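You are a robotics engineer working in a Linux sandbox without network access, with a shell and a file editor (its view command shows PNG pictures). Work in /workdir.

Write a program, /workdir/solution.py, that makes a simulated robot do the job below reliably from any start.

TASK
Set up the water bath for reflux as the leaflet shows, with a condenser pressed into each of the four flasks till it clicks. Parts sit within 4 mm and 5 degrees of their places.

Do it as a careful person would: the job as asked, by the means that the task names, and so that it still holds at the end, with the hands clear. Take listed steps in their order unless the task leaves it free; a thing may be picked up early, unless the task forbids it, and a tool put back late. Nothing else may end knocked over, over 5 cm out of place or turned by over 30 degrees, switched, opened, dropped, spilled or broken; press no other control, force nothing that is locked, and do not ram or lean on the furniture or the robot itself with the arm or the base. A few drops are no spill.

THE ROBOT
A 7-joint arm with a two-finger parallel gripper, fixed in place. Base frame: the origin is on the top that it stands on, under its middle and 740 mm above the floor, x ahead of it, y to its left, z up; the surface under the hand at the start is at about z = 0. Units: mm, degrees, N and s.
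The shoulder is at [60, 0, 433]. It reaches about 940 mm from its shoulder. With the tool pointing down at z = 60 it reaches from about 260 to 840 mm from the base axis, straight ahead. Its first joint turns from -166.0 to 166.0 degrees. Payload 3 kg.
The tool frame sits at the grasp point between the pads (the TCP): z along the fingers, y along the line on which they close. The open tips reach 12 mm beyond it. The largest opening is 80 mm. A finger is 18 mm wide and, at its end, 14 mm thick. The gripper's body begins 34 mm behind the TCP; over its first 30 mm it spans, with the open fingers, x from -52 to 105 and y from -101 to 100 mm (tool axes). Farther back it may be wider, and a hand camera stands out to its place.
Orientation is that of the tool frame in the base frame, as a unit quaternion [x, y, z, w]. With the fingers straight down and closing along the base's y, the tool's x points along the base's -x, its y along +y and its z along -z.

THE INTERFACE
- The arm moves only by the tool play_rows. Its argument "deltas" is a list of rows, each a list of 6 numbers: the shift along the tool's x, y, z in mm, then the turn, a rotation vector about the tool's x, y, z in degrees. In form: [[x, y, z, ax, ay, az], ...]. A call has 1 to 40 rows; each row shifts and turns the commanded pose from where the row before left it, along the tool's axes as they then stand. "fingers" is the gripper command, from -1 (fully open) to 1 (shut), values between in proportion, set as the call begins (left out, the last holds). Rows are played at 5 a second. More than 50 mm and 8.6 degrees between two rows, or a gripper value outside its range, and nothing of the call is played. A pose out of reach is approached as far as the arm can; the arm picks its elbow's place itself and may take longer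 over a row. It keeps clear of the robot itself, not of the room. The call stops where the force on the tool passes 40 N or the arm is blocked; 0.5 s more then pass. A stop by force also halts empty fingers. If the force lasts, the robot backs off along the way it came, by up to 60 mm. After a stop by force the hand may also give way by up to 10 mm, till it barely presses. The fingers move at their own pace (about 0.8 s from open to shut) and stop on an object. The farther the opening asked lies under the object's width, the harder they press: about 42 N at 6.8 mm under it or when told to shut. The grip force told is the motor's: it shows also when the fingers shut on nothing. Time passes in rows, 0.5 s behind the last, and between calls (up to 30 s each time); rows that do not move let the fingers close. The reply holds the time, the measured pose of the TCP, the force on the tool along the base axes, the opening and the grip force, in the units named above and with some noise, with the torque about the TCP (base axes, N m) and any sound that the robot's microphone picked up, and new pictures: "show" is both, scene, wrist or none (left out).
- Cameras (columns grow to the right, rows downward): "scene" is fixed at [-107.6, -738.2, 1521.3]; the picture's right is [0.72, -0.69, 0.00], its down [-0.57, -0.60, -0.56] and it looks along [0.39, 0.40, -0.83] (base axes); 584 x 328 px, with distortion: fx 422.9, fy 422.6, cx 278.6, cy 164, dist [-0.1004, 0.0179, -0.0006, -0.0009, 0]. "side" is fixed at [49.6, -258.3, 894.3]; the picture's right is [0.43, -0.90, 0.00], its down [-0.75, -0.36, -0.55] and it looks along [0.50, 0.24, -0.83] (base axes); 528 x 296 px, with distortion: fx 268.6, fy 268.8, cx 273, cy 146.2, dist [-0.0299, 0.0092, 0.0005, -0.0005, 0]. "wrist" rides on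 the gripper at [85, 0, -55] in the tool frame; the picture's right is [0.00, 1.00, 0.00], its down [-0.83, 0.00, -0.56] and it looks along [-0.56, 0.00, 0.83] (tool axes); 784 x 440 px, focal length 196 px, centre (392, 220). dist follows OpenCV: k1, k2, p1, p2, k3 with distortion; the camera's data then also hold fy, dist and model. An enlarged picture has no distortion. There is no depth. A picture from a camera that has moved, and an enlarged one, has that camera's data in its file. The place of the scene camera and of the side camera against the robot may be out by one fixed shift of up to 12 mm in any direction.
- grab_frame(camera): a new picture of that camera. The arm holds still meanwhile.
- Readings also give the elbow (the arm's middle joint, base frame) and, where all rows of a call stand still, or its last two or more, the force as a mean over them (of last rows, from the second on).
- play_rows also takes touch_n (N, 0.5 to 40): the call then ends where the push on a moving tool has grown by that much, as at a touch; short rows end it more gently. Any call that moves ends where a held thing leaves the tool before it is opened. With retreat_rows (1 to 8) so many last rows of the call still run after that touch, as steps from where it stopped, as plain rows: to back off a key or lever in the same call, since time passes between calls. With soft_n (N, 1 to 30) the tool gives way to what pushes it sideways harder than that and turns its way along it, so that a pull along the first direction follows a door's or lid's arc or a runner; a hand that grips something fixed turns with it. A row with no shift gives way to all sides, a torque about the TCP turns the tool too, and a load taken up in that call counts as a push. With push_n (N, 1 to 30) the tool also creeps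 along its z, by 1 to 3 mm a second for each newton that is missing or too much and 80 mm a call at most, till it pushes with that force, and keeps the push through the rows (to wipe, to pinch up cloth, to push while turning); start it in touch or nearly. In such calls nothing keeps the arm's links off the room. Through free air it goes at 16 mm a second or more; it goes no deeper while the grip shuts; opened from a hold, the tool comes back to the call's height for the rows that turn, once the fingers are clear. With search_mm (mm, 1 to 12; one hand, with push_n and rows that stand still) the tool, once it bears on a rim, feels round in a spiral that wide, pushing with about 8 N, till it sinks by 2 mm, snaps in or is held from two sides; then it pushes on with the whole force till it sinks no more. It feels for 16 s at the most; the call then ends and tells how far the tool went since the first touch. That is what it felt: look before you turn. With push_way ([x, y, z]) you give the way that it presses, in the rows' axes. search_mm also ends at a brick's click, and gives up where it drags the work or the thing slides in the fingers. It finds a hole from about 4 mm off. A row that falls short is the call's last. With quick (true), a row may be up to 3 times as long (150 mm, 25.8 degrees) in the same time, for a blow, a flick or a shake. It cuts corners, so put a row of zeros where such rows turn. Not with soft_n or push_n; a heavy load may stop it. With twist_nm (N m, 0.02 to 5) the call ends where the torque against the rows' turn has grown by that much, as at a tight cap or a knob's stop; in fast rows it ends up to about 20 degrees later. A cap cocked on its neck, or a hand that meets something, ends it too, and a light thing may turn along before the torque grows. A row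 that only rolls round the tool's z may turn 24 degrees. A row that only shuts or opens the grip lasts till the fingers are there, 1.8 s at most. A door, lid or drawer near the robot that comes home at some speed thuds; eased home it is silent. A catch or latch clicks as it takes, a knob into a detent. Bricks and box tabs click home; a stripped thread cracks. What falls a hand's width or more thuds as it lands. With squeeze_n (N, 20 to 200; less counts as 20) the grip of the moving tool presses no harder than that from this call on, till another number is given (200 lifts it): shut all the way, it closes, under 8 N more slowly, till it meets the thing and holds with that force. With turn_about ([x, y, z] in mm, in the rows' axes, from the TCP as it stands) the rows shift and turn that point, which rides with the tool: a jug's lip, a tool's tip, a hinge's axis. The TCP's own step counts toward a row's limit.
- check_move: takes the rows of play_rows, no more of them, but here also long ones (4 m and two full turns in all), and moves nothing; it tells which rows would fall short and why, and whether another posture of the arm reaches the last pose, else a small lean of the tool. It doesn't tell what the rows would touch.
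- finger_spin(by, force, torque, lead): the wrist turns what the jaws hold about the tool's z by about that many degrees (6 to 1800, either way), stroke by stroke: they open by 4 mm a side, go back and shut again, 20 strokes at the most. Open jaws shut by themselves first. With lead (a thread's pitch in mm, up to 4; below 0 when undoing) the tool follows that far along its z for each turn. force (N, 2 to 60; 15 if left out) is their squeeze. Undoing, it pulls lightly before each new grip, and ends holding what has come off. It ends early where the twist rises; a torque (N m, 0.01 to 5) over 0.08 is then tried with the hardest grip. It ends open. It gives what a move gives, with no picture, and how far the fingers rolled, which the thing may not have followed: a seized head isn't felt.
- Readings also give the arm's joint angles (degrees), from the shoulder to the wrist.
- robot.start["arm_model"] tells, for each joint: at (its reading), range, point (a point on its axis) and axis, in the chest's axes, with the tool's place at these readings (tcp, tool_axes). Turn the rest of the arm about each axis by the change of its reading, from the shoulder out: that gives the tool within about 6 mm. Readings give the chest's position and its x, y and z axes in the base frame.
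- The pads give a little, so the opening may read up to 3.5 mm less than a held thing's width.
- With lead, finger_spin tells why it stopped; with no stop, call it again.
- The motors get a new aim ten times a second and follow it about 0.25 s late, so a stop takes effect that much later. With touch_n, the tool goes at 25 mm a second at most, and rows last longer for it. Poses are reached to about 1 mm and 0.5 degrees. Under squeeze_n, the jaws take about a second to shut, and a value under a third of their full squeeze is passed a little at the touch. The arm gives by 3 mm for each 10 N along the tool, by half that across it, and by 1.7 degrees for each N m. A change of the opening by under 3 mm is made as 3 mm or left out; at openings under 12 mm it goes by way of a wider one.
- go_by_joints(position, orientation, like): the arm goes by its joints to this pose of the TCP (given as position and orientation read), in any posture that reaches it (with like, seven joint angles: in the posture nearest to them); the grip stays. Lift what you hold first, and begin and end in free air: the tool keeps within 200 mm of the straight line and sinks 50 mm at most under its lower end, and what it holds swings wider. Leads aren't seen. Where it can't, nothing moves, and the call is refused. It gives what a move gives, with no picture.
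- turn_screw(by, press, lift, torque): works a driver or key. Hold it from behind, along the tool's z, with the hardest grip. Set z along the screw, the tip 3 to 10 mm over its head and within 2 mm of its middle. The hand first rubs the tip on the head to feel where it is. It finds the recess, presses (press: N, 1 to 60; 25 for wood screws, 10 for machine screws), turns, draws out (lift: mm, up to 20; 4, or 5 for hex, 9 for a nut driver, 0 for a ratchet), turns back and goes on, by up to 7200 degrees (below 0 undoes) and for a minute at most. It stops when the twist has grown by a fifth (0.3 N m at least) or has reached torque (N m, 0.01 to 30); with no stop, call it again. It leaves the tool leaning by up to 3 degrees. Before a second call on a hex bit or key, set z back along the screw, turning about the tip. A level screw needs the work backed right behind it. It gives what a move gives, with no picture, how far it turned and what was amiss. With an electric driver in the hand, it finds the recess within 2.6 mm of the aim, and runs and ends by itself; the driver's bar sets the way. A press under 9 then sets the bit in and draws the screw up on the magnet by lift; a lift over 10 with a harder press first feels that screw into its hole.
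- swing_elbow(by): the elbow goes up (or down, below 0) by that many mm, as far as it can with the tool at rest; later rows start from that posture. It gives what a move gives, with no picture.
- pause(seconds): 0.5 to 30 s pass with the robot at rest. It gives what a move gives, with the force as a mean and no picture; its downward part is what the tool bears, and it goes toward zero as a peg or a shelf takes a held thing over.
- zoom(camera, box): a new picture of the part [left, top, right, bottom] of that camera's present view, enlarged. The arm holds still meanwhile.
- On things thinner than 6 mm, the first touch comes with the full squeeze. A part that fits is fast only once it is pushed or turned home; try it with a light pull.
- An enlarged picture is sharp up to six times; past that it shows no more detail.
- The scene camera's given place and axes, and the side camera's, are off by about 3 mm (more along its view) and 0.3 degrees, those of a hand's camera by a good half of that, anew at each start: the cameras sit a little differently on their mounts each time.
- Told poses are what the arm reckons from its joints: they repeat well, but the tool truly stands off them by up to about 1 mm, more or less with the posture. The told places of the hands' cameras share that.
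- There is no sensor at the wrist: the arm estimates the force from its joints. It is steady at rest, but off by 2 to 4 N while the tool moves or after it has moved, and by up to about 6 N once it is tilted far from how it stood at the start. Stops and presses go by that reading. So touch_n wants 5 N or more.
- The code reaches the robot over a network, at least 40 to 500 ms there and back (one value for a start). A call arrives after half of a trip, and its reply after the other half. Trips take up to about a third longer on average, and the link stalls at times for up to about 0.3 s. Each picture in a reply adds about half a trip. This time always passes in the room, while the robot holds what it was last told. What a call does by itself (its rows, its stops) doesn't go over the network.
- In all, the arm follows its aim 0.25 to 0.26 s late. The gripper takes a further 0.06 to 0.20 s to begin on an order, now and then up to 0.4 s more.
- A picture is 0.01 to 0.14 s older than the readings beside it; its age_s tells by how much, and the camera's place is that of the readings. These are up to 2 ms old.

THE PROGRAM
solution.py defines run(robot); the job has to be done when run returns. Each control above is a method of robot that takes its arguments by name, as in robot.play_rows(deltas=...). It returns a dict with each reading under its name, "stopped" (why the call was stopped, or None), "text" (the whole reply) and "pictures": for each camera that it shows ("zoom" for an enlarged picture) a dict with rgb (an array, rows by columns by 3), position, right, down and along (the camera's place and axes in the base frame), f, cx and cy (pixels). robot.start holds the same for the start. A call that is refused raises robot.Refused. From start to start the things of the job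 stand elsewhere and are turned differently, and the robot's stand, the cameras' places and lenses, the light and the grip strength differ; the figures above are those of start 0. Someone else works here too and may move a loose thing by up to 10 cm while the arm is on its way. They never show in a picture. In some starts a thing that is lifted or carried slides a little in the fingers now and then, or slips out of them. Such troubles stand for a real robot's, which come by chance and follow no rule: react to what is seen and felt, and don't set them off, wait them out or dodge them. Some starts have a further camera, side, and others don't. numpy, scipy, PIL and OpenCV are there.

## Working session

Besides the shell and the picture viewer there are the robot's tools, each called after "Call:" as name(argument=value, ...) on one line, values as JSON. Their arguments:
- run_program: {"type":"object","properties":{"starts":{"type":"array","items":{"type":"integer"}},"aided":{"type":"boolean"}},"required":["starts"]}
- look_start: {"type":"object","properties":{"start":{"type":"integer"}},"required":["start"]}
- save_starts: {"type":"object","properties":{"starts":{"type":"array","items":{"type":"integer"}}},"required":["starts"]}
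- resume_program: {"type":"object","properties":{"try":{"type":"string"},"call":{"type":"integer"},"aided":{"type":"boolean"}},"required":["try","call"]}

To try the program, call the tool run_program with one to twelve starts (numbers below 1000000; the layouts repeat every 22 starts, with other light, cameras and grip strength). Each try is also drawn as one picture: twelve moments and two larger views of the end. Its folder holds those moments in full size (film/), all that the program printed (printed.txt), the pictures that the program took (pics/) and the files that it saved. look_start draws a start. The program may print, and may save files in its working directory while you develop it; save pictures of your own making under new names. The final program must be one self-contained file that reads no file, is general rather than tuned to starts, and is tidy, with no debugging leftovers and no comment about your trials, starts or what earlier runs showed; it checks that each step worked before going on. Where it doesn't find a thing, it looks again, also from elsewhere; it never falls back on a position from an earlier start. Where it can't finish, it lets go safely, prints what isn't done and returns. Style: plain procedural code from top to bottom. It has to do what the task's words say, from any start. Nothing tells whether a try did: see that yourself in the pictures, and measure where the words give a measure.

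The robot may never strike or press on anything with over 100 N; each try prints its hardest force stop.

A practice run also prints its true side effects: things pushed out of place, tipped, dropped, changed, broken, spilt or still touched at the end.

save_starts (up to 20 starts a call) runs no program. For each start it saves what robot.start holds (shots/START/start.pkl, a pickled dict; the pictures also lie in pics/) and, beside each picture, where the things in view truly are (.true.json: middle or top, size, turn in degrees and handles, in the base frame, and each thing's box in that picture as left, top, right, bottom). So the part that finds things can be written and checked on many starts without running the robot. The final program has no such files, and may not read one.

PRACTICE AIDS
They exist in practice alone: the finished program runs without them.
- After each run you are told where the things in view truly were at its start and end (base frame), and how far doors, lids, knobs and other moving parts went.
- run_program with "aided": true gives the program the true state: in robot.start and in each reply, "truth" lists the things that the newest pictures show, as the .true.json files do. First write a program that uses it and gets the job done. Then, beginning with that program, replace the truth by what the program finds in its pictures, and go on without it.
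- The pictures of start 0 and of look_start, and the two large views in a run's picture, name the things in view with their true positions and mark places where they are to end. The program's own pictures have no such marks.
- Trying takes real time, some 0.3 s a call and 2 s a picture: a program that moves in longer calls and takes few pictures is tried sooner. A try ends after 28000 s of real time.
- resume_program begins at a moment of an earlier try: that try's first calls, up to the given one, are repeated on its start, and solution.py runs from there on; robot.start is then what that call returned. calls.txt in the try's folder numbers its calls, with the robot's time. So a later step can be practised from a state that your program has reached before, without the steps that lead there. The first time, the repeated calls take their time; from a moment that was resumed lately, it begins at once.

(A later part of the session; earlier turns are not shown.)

Call:
run_program(starts=[147,149,150,151,152,153,154,155,156,157,158,159])

```text
start 147: the program ran to its end; ended at 721 s after 475 calls; force stops 0; side effects: none; picture: runs/055_start147/film.png
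truly, at the start (base frame, mm): flask rack middle [215.0, 238.0, 36.0], turned -4.0 degrees; bath cover middle [268.0, -2.0, 18.0], turned 6.0 degrees; reflux flask middle [669.0, 74.0, 55.0], turned -177.0 degrees; cover ring middle [461.0, -48.0, 12.0], turned 179.0 degrees; reflux flask middle [763.0, 62.0, 55.0], turned -175.0 degrees; cover ring middle [573.0, -33.0, 12.0], turned 174.0 degrees; reflux flask middle [894.0, 57.0, 55.0], turned 158.0 degrees; cover ring middle [680.0, -62.0, 12.0], turned 179.0 degrees; reflux flask middle [927.0, -53.0, 55.0], turned 161.0 degrees; cover ring middle [775.0, -59.0, 12.0], turned 179.0 degrees; bath thermometer middle [937.0, 182.0, 101.0], turned 167.0 degrees; air condenser middle [738.0, 230.0, 124.0], turned 167.0 degrees; air condenser middle [787.0, 218.0, 124.0], turned 167.0 degrees; air condenser middle [835.0, 206.0, 124.0], turned 167.0 degrees; air condenser middle [884.0, 195.0, 124.0], turned 167.0 degrees; leaflet middle [558.0, 441.0, 133.0], turned 3.0 degrees
truly, at the end (base frame, mm): flask rack middle [510.0, 130.0, 62.0], turned 0.0 degrees; bath cover middle [511.0, 131.0, 117.0], turned 0.0 degrees; reflux flask middle [552.0, 175.0, 85.0], turned 135.0 degrees; cover ring middle [467.0, 175.0, 115.0], turned -151.0 degrees; reflux flask middle [552.0, 87.0, 85.0], turned -128.0 degrees; cover ring middle [555.0, 174.0, 115.0], turned -163.0 degrees; reflux flask middle [465.0, 175.0, 85.0], turned 26.0 degrees; cover ring middle [555.0, 87.0, 115.0], turned -166.0 degrees; reflux flask middle [465.0, 86.0, 85.0], turned -108.0 degrees; cover ring middle [467.0, 87.0, 115.0], turned -164.0 degrees; bath thermometer middle [512.0, 206.0, 148.0], turned 3.0 degrees; air condenser middle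 [552.0, 175.0, 202.0], turned 167.0 degrees; air condenser middle [552.0, 87.0, 202.0], turned 144.0 degrees; air condenser middle [465.0, 175.0, 202.0], turned 175.0 degrees; air condenser middle [465.0, 86.0, 202.0], turned -150.0 degrees

start 149: the program ran to its end; ended at 785 s after 472 calls; force stops 0; side effects: none; picture: runs/055_start149/film.png
truly, at the start (base frame, mm): flask rack middle [426.0, -741.0, 36.0], turned 135.0 degrees; bath cover middle [563.0, -546.0, 18.0], turned 134.0 degrees; reflux flask middle [204.0, -328.0, 55.0], turned -25.0 degrees; cover ring middle [438.0, -398.0, 12.0], turned -45.0 degrees; reflux flask middle [97.0, -306.0, 55.0], turned -41.0 degrees; cover ring middle [372.0, -308.0, 12.0], turned -54.0 degrees; reflux flask middle [55.0, -226.0, 55.0], turned -48.0 degrees; cover ring middle [292.0, -236.0, 12.0], turned -49.0 degrees; reflux flask middle [223.0, -175.0, 55.0], turned -21.0 degrees; cover ring middle [190.0, -241.0, 12.0], turned -81.0 degrees; bath thermometer middle [-67.0, -292.0, 101.0], turned -55.0 degrees; air condenser middle [50.0, -460.0, 124.0], turned -55.0 degrees; air condenser middle [22.0, -419.0, 124.0], turned -55.0 degrees; air condenser middle [-7.0, -378.0, 124.0], turned -55.0 degrees; air condenser middle [-35.0, -337.0, 124.0], turned -55.0 degrees
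truly, at the end (base frame, mm): flask rack middle [291.0, -474.0, 62.0], turned 134.0 degrees; bath cover middle [290.0, -472.0, 117.0], turned 135.0 degrees; reflux flask middle [290.0, -535.0, 85.0], turned -72.0 degrees; cover ring middle [291.0, -536.0, 115.0], turned -51.0 degrees; reflux flask middle [353.0, -473.0, 85.0], turned -32.0 degrees; cover ring middle [353.0, -473.0, 115.0], turned -68.0 degrees; reflux flask middle [292.0, -412.0, 85.0], turned -132.0 degrees; cover ring middle [228.0, -473.0, 115.0], turned -74.0 degrees; reflux flask middle [229.0, -474.0, 85.0], turned -56.0 degrees; cover ring middle [291.0, -410.0, 115.0], turned -63.0 degrees; bath thermometer middle [237.0, -526.0, 148.0], turned -5.0 degrees; air condenser middle [290.0, -535.0, 202.0], turned -28.0 degrees; air condenser middle [353.0, -473.0, 202.0], turned -3.0 degrees; air condenser middle [229.0, -474.0, 202.0], turned -26.0 degrees; air condenser middle [292.0, -412.0, 202.0], turned -11.0 degrees

start 150: the program ran to its end; ended at 855 s after 501 calls; force stops 0; side effects: none; picture: runs/055_start150/film.png
truly, at the start (base frame, mm): flask rack middle [70.0, 306.0, 36.0], turned 44.0 degrees; bath cover middle [242.0, 153.0, 18.0], turned 44.0 degrees; reflux flask middle [453.0, 494.0, 55.0], turned -135.0 degrees; cover ring middle [407.0, 252.0, 12.0], turned -135.0 degrees; reflux flask middle [550.0, 557.0, 55.0], turned -141.0 degrees; cover ring middle [473.0, 332.0, 12.0], turned -126.0 degrees; reflux flask middle [628.0, 648.0, 55.0], turned -120.0 degrees; cover ring middle [545.0, 420.0, 12.0], turned -136.0 degrees; reflux flask middle [709.0, 600.0, 55.0], turned -137.0 degrees; cover ring middle [643.0, 506.0, 12.0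], turned -120.0 degrees; bath thermometer middle [539.0, 716.0, 101.0], turned -145.0 degrees; air condenser middle [372.0, 598.0, 124.0], turned -145.0 degrees; air condenser middle [412.0, 627.0, 124.0], turned -145.0 degrees; air condenser middle [453.0, 655.0, 124.0], turned -145.0 degrees; air condenser middle [494.0, 684.0, 124.0], turned -145.0 degrees; condenser holder middle [457.0, 658.0, 31.0], turned 35.0 degrees
truly, at the end (base frame, mm): flask rack middle [305.0, 419.0, 62.0], turned 45.0 degrees; bath cover middle [304.0, 417.0, 117.0], turned 45.0 degrees; reflux flask middle [304.0, 480.0, 85.0], turned -93.0 degrees; cover ring middle [366.0, 418.0, 115.0], turned -117.0 degrees; reflux flask middle [366.0, 418.0, 85.0], turned -141.0 degrees; cover ring middle [304.0, 480.0, 115.0], turned -102.0 degrees; reflux flask middle [242.0, 417.0, 85.0], turned -43.0 degrees; cover ring middle [241.0, 418.0, 115.0], turned -111.0 degrees; reflux flask middle [304.0, 355.0, 85.0], turned -47.0 degrees; cover ring middle [305.0, 356.0, 115.0], turned -106.0 degrees; bath thermometer middle [250.0, 470.0, 148.0], turned -66.0 degrees; air condenser middle [304.0, 480.0, 202.0], turned -144.0 degrees; air condenser middle [366.0, 418.0, 202.0], turned 179.0 degrees; air condenser middle [242.0, 417.0, 202.0], turned -139.0 degrees; air condenser middle [304.0, 355.0, 202.0], turned -146.0 degrees

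start 151: the program ran to its end; ended at 745 s after 460 calls; force stops 0; side effects: none; picture: runs/055_start151/film.png
truly, at the start (base frame, mm): flask rack middle [248.0, 191.0, 36.0], turned 12.0 degrees; bath cover middle [264.0, -40.0, 18.0], turned 3.0 degrees; reflux flask middle [690.0, 25.0, 55.0], turned 157.0 degrees; cover ring middle [458.0, -94.0, 12.0], turned 167.0 degrees; reflux flask middle [792.0, 84.0, 55.0], turned 164.0 degrees; cover ring middle [561.0, -88.0, 12.0], turned 177.0 degrees; reflux flask middle [919.0, 24.0, 55.0], turned -179.0 degrees; cover ring middle [676.0, -116.0, 12.0], turned -173.0 degrees; reflux flask middle [822.0, -10.0, 55.0], turned -180.0 degrees; cover ring middle [780.0, -115.0, 12.0], turned -173.0 degrees; bath thermometer middle [870.0, 191.0, 101.0], turned 176.0 degrees; air condenser middle [665.0, 207.0, 124.0], turned 176.0 degrees; air condenser middle [715.0, 203.0, 124.0], turned 176.0 degrees; air condenser middle [765.0, 199.0, 124.0], turned 176.0 degrees; air condenser middle [815.0, 196.0, 124.0], turned 176.0 degrees
truly, at the end (base frame, mm): flask rack middle [509.0, 80.0, 62.0], turned 0.0 degrees; bath cover middle [511.0, 81.0, 117.0], turned 0.0 degrees; reflux flask middle [553.0, 125.0, 85.0], turned -147.0 degrees; cover ring middle [466.0, 125.0, 115.0], turned -163.0 degrees; reflux flask middle [553.0, 37.0, 85.0], turned 178.0 degrees; cover ring middle [554.0, 124.0, 115.0], turned -174.0 degrees; reflux flask middle [467.0, 37.0, 85.0], turned -92.0 degrees; cover ring middle [554.0, 36.0, 115.0], turned -158.0 degrees; reflux flask middle [464.0, 124.0, 85.0], turned -161.0 degrees; cover ring middle [466.0, 37.0, 115.0], turned -159.0 degrees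; bath thermometer middle [511.0, 156.0, 148.0], turned -109.0 degrees; air condenser middle [553.0, 125.0, 202.0], turned 171.0 degrees; air condenser middle [553.0, 37.0, 202.0], turned 133.0 degrees; air condenser middle [464.0, 124.0, 202.0], turned 177.0 degrees; air condenser middle [467.0, 37.0, 202.0], turned 166.0 degrees

start 152: the program ran to its end; ended at 799 s after 464 calls; force stops 0; side effects: none; picture: runs/055_start152/film.png
truly, at the start (base frame, mm): flask rack middle [272.0, -10.0, 36.0], turned 2.0 degrees; bath cover middle [193.0, -234.0, 18.0], turned 4.0 degrees; reflux flask middle [694.0, -172.0, 55.0], turned 151.0 degrees; cover ring middle [383.0, -287.0, 12.0], turned -156.0 degrees; reflux flask middle [791.0, -188.0, 55.0], turned -176.0 degrees; cover ring middle [555.0, -295.0, 12.0], turned -162.0 degrees; reflux flask middle [906.0, -168.0, 55.0], turned 156.0 degrees; cover ring middle [671.0, -278.0, 12.0], turned 172.0 degrees; reflux flask middle [879.0, -293.0, 55.0], turned 163.0 degrees; cover ring middle [776.0, -298.0, 12.0], turned 177.0 degrees; bath thermometer middle [920.0, -13.0, 101.0], turned -177.0 degrees; air condenser middle [715.0, -23.0, 124.0], turned -177.0 degrees; air condenser middle [765.0, -20.0, 124.0], turned -177.0 degrees; air condenser middle [815.0, -18.0, 124.0], turned -177.0 degrees; air condenser middle [865.0, -15.0, 124.0], turned -177.0 degrees; leaflet middle [457.0, 211.0, 133.0], turned 1.0 degrees
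truly, at the end (base frame, mm): flask rack middle [510.0, -120.0, 62.0], turned 0.0 degrees; bath cover middle [511.0, -122.0, 117.0], turned 0.0 degrees; reflux flask middle [553.0, -163.0, 85.0], turned -167.0 degrees; cover ring middle [555.0, -77.0, 115.0], turned -124.0 degrees; reflux flask middle [553.0, -76.0, 85.0], turned 174.0 degrees; cover ring middle [555.0, -165.0, 115.0], turned -150.0 degrees; reflux flask middle [465.0, -165.0, 85.0], turned -168.0 degrees; cover ring middle [466.0, -165.0, 115.0], turned 175.0 degrees; reflux flask middle [465.0, -75.0, 85.0], turned -128.0 degrees; cover ring middle [466.0, -77.0, 115.0], turned -171.0 degrees; bath thermometer middle [511.0, -45.0, 148.0], turned -46.0 degrees; air condenser middle [553.0, -163.0, 202.0], turned 167.0 degrees; air condenser middle [553.0, -76.0, 202.0], turned 131.0 degrees; air condenser middle [465.0, -165.0, 202.0], turned 162.0 degrees; air condenser middle [465.0, -75.0, 202.0], turned 174.0 degrees; leaflet middle [457.0, 211.0, 133.0], turned 1.0 degrees

start 153: the program ran to its end; ended at 841 s after 476 calls; force stops 0; side effects: none; picture: runs/055_start153/film.png
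truly, at the start (base frame, mm): flask rack middle [246.0, 183.0, 36.0], turned -4.0 degrees; bath cover middle [261.0, -61.0, 18.0], turned -2.0 degrees; reflux flask middle [697.0, 56.0, 55.0], turned 158.0 degrees; cover ring middle [440.0, -99.0, 12.0], turned -180.0 degrees; reflux flask middle [796.0, 82.0, 55.0], turned -173.0 degrees; cover ring middle [554.0, -85.0, 12.0], turned 177.0 degrees; reflux flask middle [914.0, 13.0, 55.0], turned 170.0 degrees; cover ring middle [662.0, -108.0, 12.0], turned 175.0 degrees; reflux flask middle [901.0, -85.0, 55.0], turned 155.0 degrees; cover ring middle [791.0, -105.0, 12.0], turned 167.0 degrees; bath thermometer middle [863.0, 198.0, 101.0], turned 169.0 degrees; air condenser middle [662.0, 238.0, 124.0], turned 169.0 degrees; air condenser middle [711.0, 228.0, 124.0], turned 169.0 degrees; air condenser middle [760.0, 219.0, 124.0], turned 169.0 degrees; air condenser middle [809.0, 209.0, 124.0], turned 169.0 degrees; leaflet middle [466.0, 409.0, 133.0], turned -3.0 degrees
truly, at the end (base frame, mm): flask rack middle [510.0, 80.0, 62.0], turned 0.0 degrees; bath cover middle [511.0, 80.0, 117.0], turned 0.0 degrees; reflux flask middle [552.0, 124.0, 85.0], turned -149.0 degrees; cover ring middle [467.0, 124.0, 115.0], turned -148.0 degrees; reflux flask middle [553.0, 36.0, 85.0], turned -160.0 degrees; cover ring middle [554.0, 124.0, 115.0], turned -159.0 degrees; reflux flask middle [466.0, 36.0, 85.0], turned -60.0 degrees; cover ring middle [555.0, 36.0, 115.0], turned -171.0 degrees; reflux flask middle [466.0, 125.0, 85.0], turned -57.0 degrees; cover ring middle [467.0, 35.0, 115.0], turned -179.0 degrees; bath thermometer middle [511.0, 155.0, 148.0], turned 177.0 degrees; air condenser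 middle [552.0, 124.0, 202.0], turned 161.0 degrees; air condenser middle [553.0, 36.0, 202.0], turned 139.0 degrees; air condenser middle [466.0, 125.0, 202.0], turned 168.0 degrees; air condenser middle [466.0, 36.0, 202.0], turned 158.0 degrees

start 154: the program ran to its end; ended at 1055 s after 524 calls; force stops 0; side effects: none; picture: runs/055_start154/film.png
truly, at the start (base frame, mm): flask rack middle [269.0, 175.0, 36.0], turned -2.0 degrees; bath cover middle [273.0, -43.0, 18.0], turned -2.0 degrees; reflux flask middle [705.0, 6.0, 55.0], turned -179.0 degrees; cover ring middle [451.0, -82.0, 12.0], turned 177.0 degrees; reflux flask middle [794.0, 8.0, 55.0], turned 169.0 degrees; cover ring middle [552.0, -105.0, 12.0], turned 172.0 degrees; reflux flask middle [920.0, 4.0, 55.0], turned 175.0 degrees; cover ring middle [671.0, -117.0, 12.0], turned -178.0 degrees; reflux flask middle [904.0, -85.0, 55.0], turned -173.0 degrees; cover ring middle [798.0, -98.0, 12.0], turned 171.0 degrees; bath thermometer middle [886.0, 110.0, 101.0], turned 157.0 degrees; air condenser middle [698.0, 191.0, 124.0], turned 157.0 degrees; air condenser middle [744.0, 171.0, 124.0], turned 157.0 degrees; air condenser middle [790.0, 151.0, 124.0], turned 157.0 degrees; air condenser middle [836.0, 132.0, 124.0], turned 157.0 degrees; leaflet middle [496.0, 390.0, 133.0], turned 0.0 degrees
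truly, at the end (base frame, mm): flask rack middle [510.0, 80.0, 62.0], turned -1.0 degrees; bath cover middle [509.0, 81.0, 117.0], turned 0.0 degrees; reflux flask middle [554.0, 125.0, 85.0], turned 150.0 degrees; cover ring middle [465.0, 126.0, 115.0], turned -154.0 degrees; reflux flask middle [552.0, 37.0, 85.0], turned 173.0 degrees; cover ring middle [553.0, 126.0, 115.0], turned -162.0 degrees; reflux flask middle [467.0, 126.0, 85.0], turned -118.0 degrees; cover ring middle [553.0, 37.0, 115.0], turned -163.0 degrees; reflux flask middle [465.0, 36.0, 85.0], turned 171.0 degrees; cover ring middle [465.0, 38.0, 115.0], turned -170.0 degrees; bath thermometer middle [509.0, 158.0, 148.0], turned -108.0 degrees; air condenser middle [554.0, 125.0, 202.0], turned 155.0 degrees; air condenser middle [552.0, 37.0, 202.0], turned 136.0 degrees; air condenser middle [467.0, 126.0, 202.0], turned 162.0 degrees; air condenser middle [465.0, 36.0, 202.0], turned 154.0 degrees

start 155: the program ran to its end; ended at 832 s after 478 calls; force stops 0; side effects: none; picture: runs/055_start155/film.png
truly, at the start (base frame, mm): flask rack middle [56.0, 318.0, 36.0], turned 51.0 degrees; bath cover middle [239.0, 156.0, 18.0], turned 47.0 degrees; reflux flask middle [456.0, 473.0, 55.0], turned -108.0 degrees; cover ring middle [404.0, 248.0, 12.0], turned -141.0 degrees; reflux flask middle [515.0, 586.0, 55.0], turned -99.0 degrees; cover ring middle [464.0, 327.0, 12.0], turned -135.0 degrees; reflux flask middle [614.0, 661.0, 55.0], turned -140.0 degrees; cover ring middle [570.0, 401.0, 12.0], turned -134.0 degrees; reflux flask middle [724.0, 564.0, 55.0], turned -145.0 degrees; cover ring middle [638.0, 483.0, 12.0], turned -144.0 degrees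; bath thermometer middle [466.0, 710.0, 101.0], turned -155.0 degrees; air condenser middle [280.0, 625.0, 124.0], turned -155.0 degrees; air condenser middle [325.0, 645.0, 124.0], turned -155.0 degrees; air condenser middle [371.0, 666.0, 124.0], turned -155.0 degrees; air condenser middle [416.0, 687.0, 124.0], turned -155.0 degrees
truly, at the end (base frame, mm): flask rack middle [304.0, 417.0, 62.0], turned 45.0 degrees; bath cover middle [305.0, 418.0, 117.0], turned 45.0 degrees; reflux flask middle [303.0, 479.0, 85.0], turned -50.0 degrees; cover ring middle [366.0, 418.0, 115.0], turned -123.0 degrees; reflux flask middle [366.0, 416.0, 85.0], turned -82.0 degrees; cover ring middle [304.0, 480.0, 115.0], turned -107.0 degrees; reflux flask middle [241.0, 417.0, 85.0], turned 14.0 degrees; cover ring middle [242.0, 416.0, 115.0], turned -105.0 degrees; reflux flask middle [302.0, 356.0, 85.0], turned -52.0 degrees; cover ring middle [304.0, 355.0, 115.0], turned -128.0 degrees; bath thermometer middle [250.0, 471.0, 148.0], turned -150.0 degrees; air condenser middle [303.0, 479.0, 202.0], turned -163.0 degrees; air condenser middle [366.0, 416.0, 202.0], turned -169.0 degrees; air condenser middle [241.0, 417.0, 202.0], turned -154.0 degrees; air condenser middle [302.0, 356.0, 202.0], turned -163.0 degrees

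start 156: the program ran to its end; ended at 827 s after 483 calls; force stops 0; side effects: none; picture: runs/055_start156/film.png
truly, at the start (base frame, mm): flask rack middle [308.0, 192.0, 36.0], turned 0.0 degrees; bath cover middle [267.0, -39.0, 18.0], turned 6.0 degrees; reflux flask middle [695.0, 24.0, 55.0], turned -179.0 degrees; cover ring middle [447.0, -116.0, 12.0], turned -178.0 degrees; reflux flask middle [782.0, 34.0, 55.0], turned 166.0 degrees; cover ring middle [565.0, -100.0, 12.0], turned -177.0 degrees; reflux flask middle [928.0, 15.0, 55.0], turned -177.0 degrees; cover ring middle [676.0, -85.0, 12.0], turned -160.0 degrees; reflux flask middle [923.0, -109.0, 55.0], turned 168.0 degrees; cover ring middle [813.0, -104.0, 12.0], turned -164.0 degrees; bath thermometer middle [886.0, 230.0, 101.0], turned -161.0 degrees; air condenser middle [692.0, 162.0, 124.0], turned -161.0 degrees; air condenser middle [739.0, 178.0, 124.0], turned -161.0 degrees; air condenser middle [787.0, 195.0, 124.0], turned -161.0 degrees; air condenser middle [834.0, 211.0, 124.0], turned -161.0 degrees
truly, at the end (base frame, mm): flask rack middle [510.0, 80.0, 62.0], turned 0.0 degrees; bath cover middle [510.0, 80.0, 117.0], turned 0.0 degrees; reflux flask middle [552.0, 124.0, 85.0], turned -167.0 degrees; cover ring middle [465.0, 124.0, 115.0], turned -144.0 degrees; reflux flask middle [554.0, 37.0, 85.0], turned 168.0 degrees; cover ring middle [554.0, 125.0, 115.0], turned -152.0 degrees; reflux flask middle [466.0, 124.0, 85.0], turned -90.0 degrees; cover ring middle [554.0, 36.0, 115.0], turned -147.0 degrees; reflux flask middle [466.0, 36.0, 85.0], turned -58.0 degrees; cover ring middle [466.0, 37.0, 115.0], turned -151.0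 degrees; bath thermometer middle [510.0, 156.0, 148.0], turned -27.0 degrees; air condenser middle [552.0, 124.0, 202.0], turned -175.0 degrees; air condenser middle [554.0, 37.0, 202.0], turned -142.0 degrees; air condenser middle [466.0, 124.0, 202.0], turned -159.0 degrees; air condenser middle [466.0, 36.0, 202.0], turned -171.0 degrees

start 157: the program ran to its end; ended at 769 s after 477 calls; force stops 0; side effects: none; picture: runs/055_start157/film.png
truly, at the start (base frame, mm): flask rack middle [257.0, 181.0, 36.0], turned -8.0 degrees; bath cover middle [259.0, -41.0, 18.0], turned -3.0 degrees; reflux flask middle [691.0, 66.0, 55.0], turned -155.0 degrees; cover ring middle [439.0, -84.0, 12.0], turned 156.0 degrees; reflux flask middle [795.0, 18.0, 55.0], turned -164.0 degrees; cover ring middle [562.0, -108.0, 12.0], turned -165.0 degrees; reflux flask middle [887.0, 39.0, 55.0], turned -179.0 degrees; cover ring middle [676.0, -67.0, 12.0], turned -169.0 degrees; reflux flask middle [921.0, -84.0, 55.0], turned -165.0 degrees; cover ring middle [804.0, -107.0, 12.0], turned -177.0 degrees; bath thermometer middle [932.0, 166.0, 101.0], turned 177.0 degrees; air condenser middle [727.0, 176.0, 124.0], turned 177.0 degrees; air condenser middle [777.0, 174.0, 124.0], turned 177.0 degrees; air condenser middle [827.0, 171.0, 124.0], turned 177.0 degrees; air condenser middle [877.0, 169.0, 124.0], turned 177.0 degrees
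truly, at the end (base frame, mm): flask rack middle [510.0, 80.0, 62.0], turned 1.0 degrees; bath cover middle [511.0, 81.0, 117.0], turned 0.0 degrees; reflux flask middle [552.0, 125.0, 85.0], turned -118.0 degrees; cover ring middle [467.0, 126.0, 115.0], turned -174.0 degrees; reflux flask middle [554.0, 37.0, 85.0], turned 169.0 degrees; cover ring middle [554.0, 125.0, 115.0], turned -142.0 degrees; reflux flask middle [466.0, 125.0, 85.0], turned 47.0 degrees; cover ring middle [555.0, 37.0, 115.0], turned -159.0 degrees; reflux flask middle [466.0, 37.0, 85.0], turned -70.0 degrees; cover ring middle [466.0, 38.0, 115.0], turned -164.0 degrees; bath thermometer middle [512.0, 157.0, 148.0], turned -2.0 degrees; air condenser middle [552.0, 125.0, 202.0], turned 176.0 degrees; air condenser middle [554.0, 37.0, 202.0], turned 138.0 degrees; air condenser middle [466.0, 125.0, 202.0], turned -178.0 degrees; air condenser middle [466.0, 37.0, 202.0], turned -174.0 degrees

start 158: the program ran to its end; ended at 919 s after 487 calls; force stops 0; side effects: none; picture: runs/055_start158/film.png
truly, at the start (base frame, mm): flask rack middle [308.0, -34.0, 36.0], turned 1.0 degrees; bath cover middle [216.0, -252.0, 18.0], turned -3.0 degrees; reflux flask middle [676.0, -177.0, 55.0], turned 170.0 degrees; cover ring middle [436.0, -296.0, 12.0], turned 155.0 degrees; reflux flask middle [783.0, -164.0, 55.0], turned -169.0 degrees; cover ring middle [571.0, -271.0, 12.0], turned -176.0 degrees; reflux flask middle [900.0, -184.0, 55.0], turned -177.0 degrees; cover ring middle [681.0, -311.0, 12.0], turned -173.0 degrees; reflux flask middle [892.0, -295.0, 55.0], turned -159.0 degrees; cover ring middle [793.0, -309.0, 12.0], turned 176.0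 degrees; bath thermometer middle [900.0, -43.0, 101.0], turned -175.0 degrees; air condenser middle [696.0, -61.0, 124.0], turned -175.0 degrees; air condenser middle [746.0, -57.0, 124.0], turned -175.0 degrees; air condenser middle [795.0, -53.0, 124.0], turned -175.0 degrees; air condenser middle [845.0, -48.0, 124.0], turned -175.0 degrees; leaflet middle [471.0, 174.0, 133.0], turned 0.0 degrees
truly, at the end (base frame, mm): flask rack middle [510.0, -121.0, 62.0], turned 0.0 degrees; bath cover middle [510.0, -121.0, 117.0], turned 0.0 degrees; reflux flask middle [553.0, -164.0, 85.0], turned -162.0 degrees; cover ring middle [555.0, -164.0, 115.0], turned 174.0 degrees; reflux flask middle [553.0, -76.0, 85.0], turned -165.0 degrees; cover ring middle [555.0, -77.0, 115.0], turned -158.0 degrees; reflux flask middle [467.0, -164.0, 85.0], turned -139.0 degrees; cover ring middle [466.0, -165.0, 115.0], turned -172.0 degrees; reflux flask middle [465.0, -76.0, 85.0], turned -36.0 degrees; cover ring middle [467.0, -76.0, 115.0], turned -167.0 degrees; bath thermometer middle [511.0, -45.0, 148.0], turned -88.0 degrees; air condenser middle [553.0, -164.0, 202.0], turned 173.0 degrees; air condenser middle [553.0, -76.0, 202.0], turned 137.0 degrees; air condenser middle [467.0, -164.0, 202.0], turned 167.0 degrees; air condenser middle [465.0, -76.0, 202.0], turned 179.0 degrees; leaflet middle [471.0, 174.0, 133.0], turned 0.0 degrees

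start 159: the program ran to its end; ended at 772 s after 468 calls; force stops 0; side effects: none; picture: runs/055_start159/film.png
truly, at the start (base frame, mm): flask rack middle [255.0, 190.0, 36.0], turned 3.0 degrees; bath cover middle [236.0, -30.0, 18.0], turned 0.0 degrees; reflux flask middle [668.0, 5.0, 55.0], turned 162.0 degrees; cover ring middle [415.0, -112.0, 12.0], turned -171.0 degrees; reflux flask middle [779.0, -7.0, 55.0], turned 180.0 degrees; cover ring middle [540.0, -79.0, 12.0], turned 170.0 degrees; reflux flask middle [916.0, 6.0, 55.0], turned -169.0 degrees; cover ring middle [664.0, -117.0, 12.0], turned -171.0 degrees; reflux flask middle [889.0, -89.0, 55.0], turned 165.0 degrees; cover ring middle [767.0, -98.0, 12.0], turned 174.0 degrees; bath thermometer middle [861.0, 130.0, 101.0], turned 161.0 degrees; air condenser middle [668.0, 197.0, 124.0], turned 161.0 degrees; air condenser middle [715.0, 180.0, 124.0], turned 161.0 degrees; air condenser middle [762.0, 164.0, 124.0], turned 161.0 degrees; air condenser middle [810.0, 148.0, 124.0], turned 161.0 degrees
truly, at the end (base frame, mm): flask rack middle [509.0, 80.0, 62.0], turned 0.0 degrees; bath cover middle [510.0, 80.0, 117.0], turned 0.0 degrees; reflux flask middle [552.0, 123.0, 85.0], turned -140.0 degrees; cover ring middle [466.0, 124.0, 115.0], turned -137.0 degrees; reflux flask middle [552.0, 36.0, 85.0], turned 169.0 degrees; cover ring middle [554.0, 124.0, 115.0], turned -152.0 degrees; reflux flask middle [467.0, 37.0, 85.0], turned -87.0 degrees; cover ring middle [554.0, 36.0, 115.0], turned -155.0 degrees; reflux flask middle [467.0, 124.0, 85.0], turned 39.0 degrees; cover ring middle [466.0, 36.0, 115.0], turned -173.0 degrees; bath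 thermometer middle [509.0, 155.0, 148.0], turned 176.0 degrees; air condenser middle [552.0, 123.0, 202.0], turned 157.0 degrees; air condenser middle [552.0, 36.0, 202.0], turned 135.0 degrees; air condenser middle [467.0, 124.0, 202.0], turned 165.0 degrees; air condenser middle [467.0, 37.0, 202.0], turned 155.0 degrees
```

```bash
cd /workdir && for d in runs/055_start*; do echo "$d: $(wc -c < $d/printed.txt) bytes; clicks: $(grep -ci click $d/calls.txt) thud: $(grep -ci thud $d/calls.txt)"; done; ls runs/055_start154; cat runs/055_start154/printed.txt | head; head -5 runs/055_start154/calls.txt
```

```text
runs/055_start147: 0 bytes; clicks: 0 thud: 0
runs/055_start149: 0 bytes; clicks: 0 thud: 0
runs/055_start150: 0 bytes; clicks: 0 thud: 0
runs/055_start151: 0 bytes; clicks: 0 thud: 0
runs/055_start152: 0 bytes; clicks: 0 thud: 0
runs/055_start153: 0 bytes; clicks: 0 thud: 0
runs/055_start154: 0 bytes; clicks: 0 thud: 0
runs/055_start155: 0 bytes; clicks: 0 thud: 0
runs/055_start156: 0 bytes; clicks: 0 thud: 0
runs/055_start157: 0 bytes; clicks: 0 thud: 0
runs/055_start158: 0 bytes; clicks: 0 thud: 0
runs/055_start159: 0 bytes; clicks: 0 thud: 0
calls.txt
film
film.png
pics
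printed.txt
solution.py
1 1.1 s play_rows
2 3.4 s go_by_joints
3 4.8 s pause
4 5.2 s grab_frame
5 8.2 s go_by_joints
```

View /workdir/runs/055_start154/film.png

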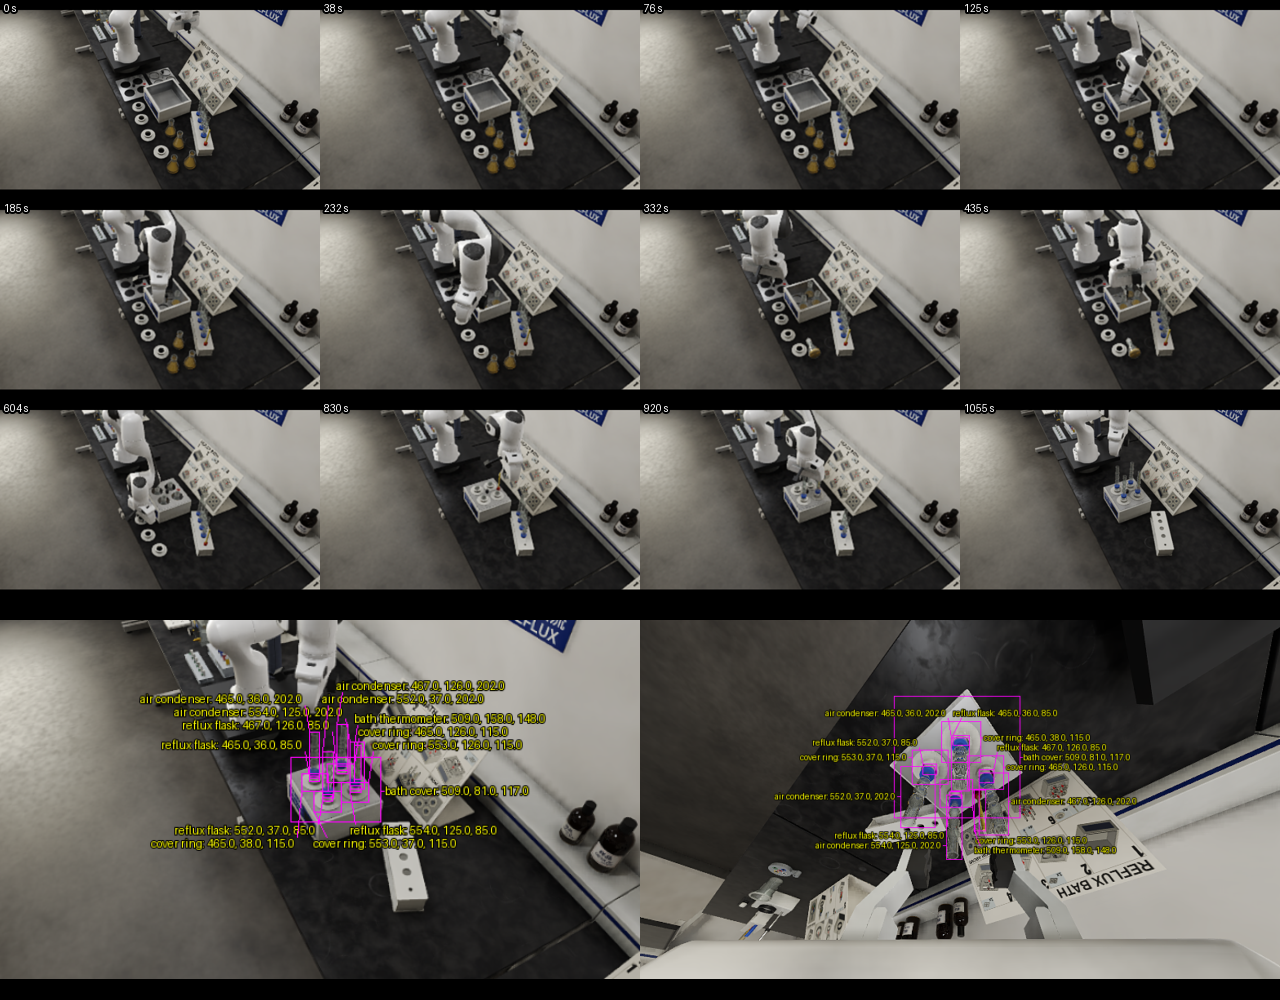

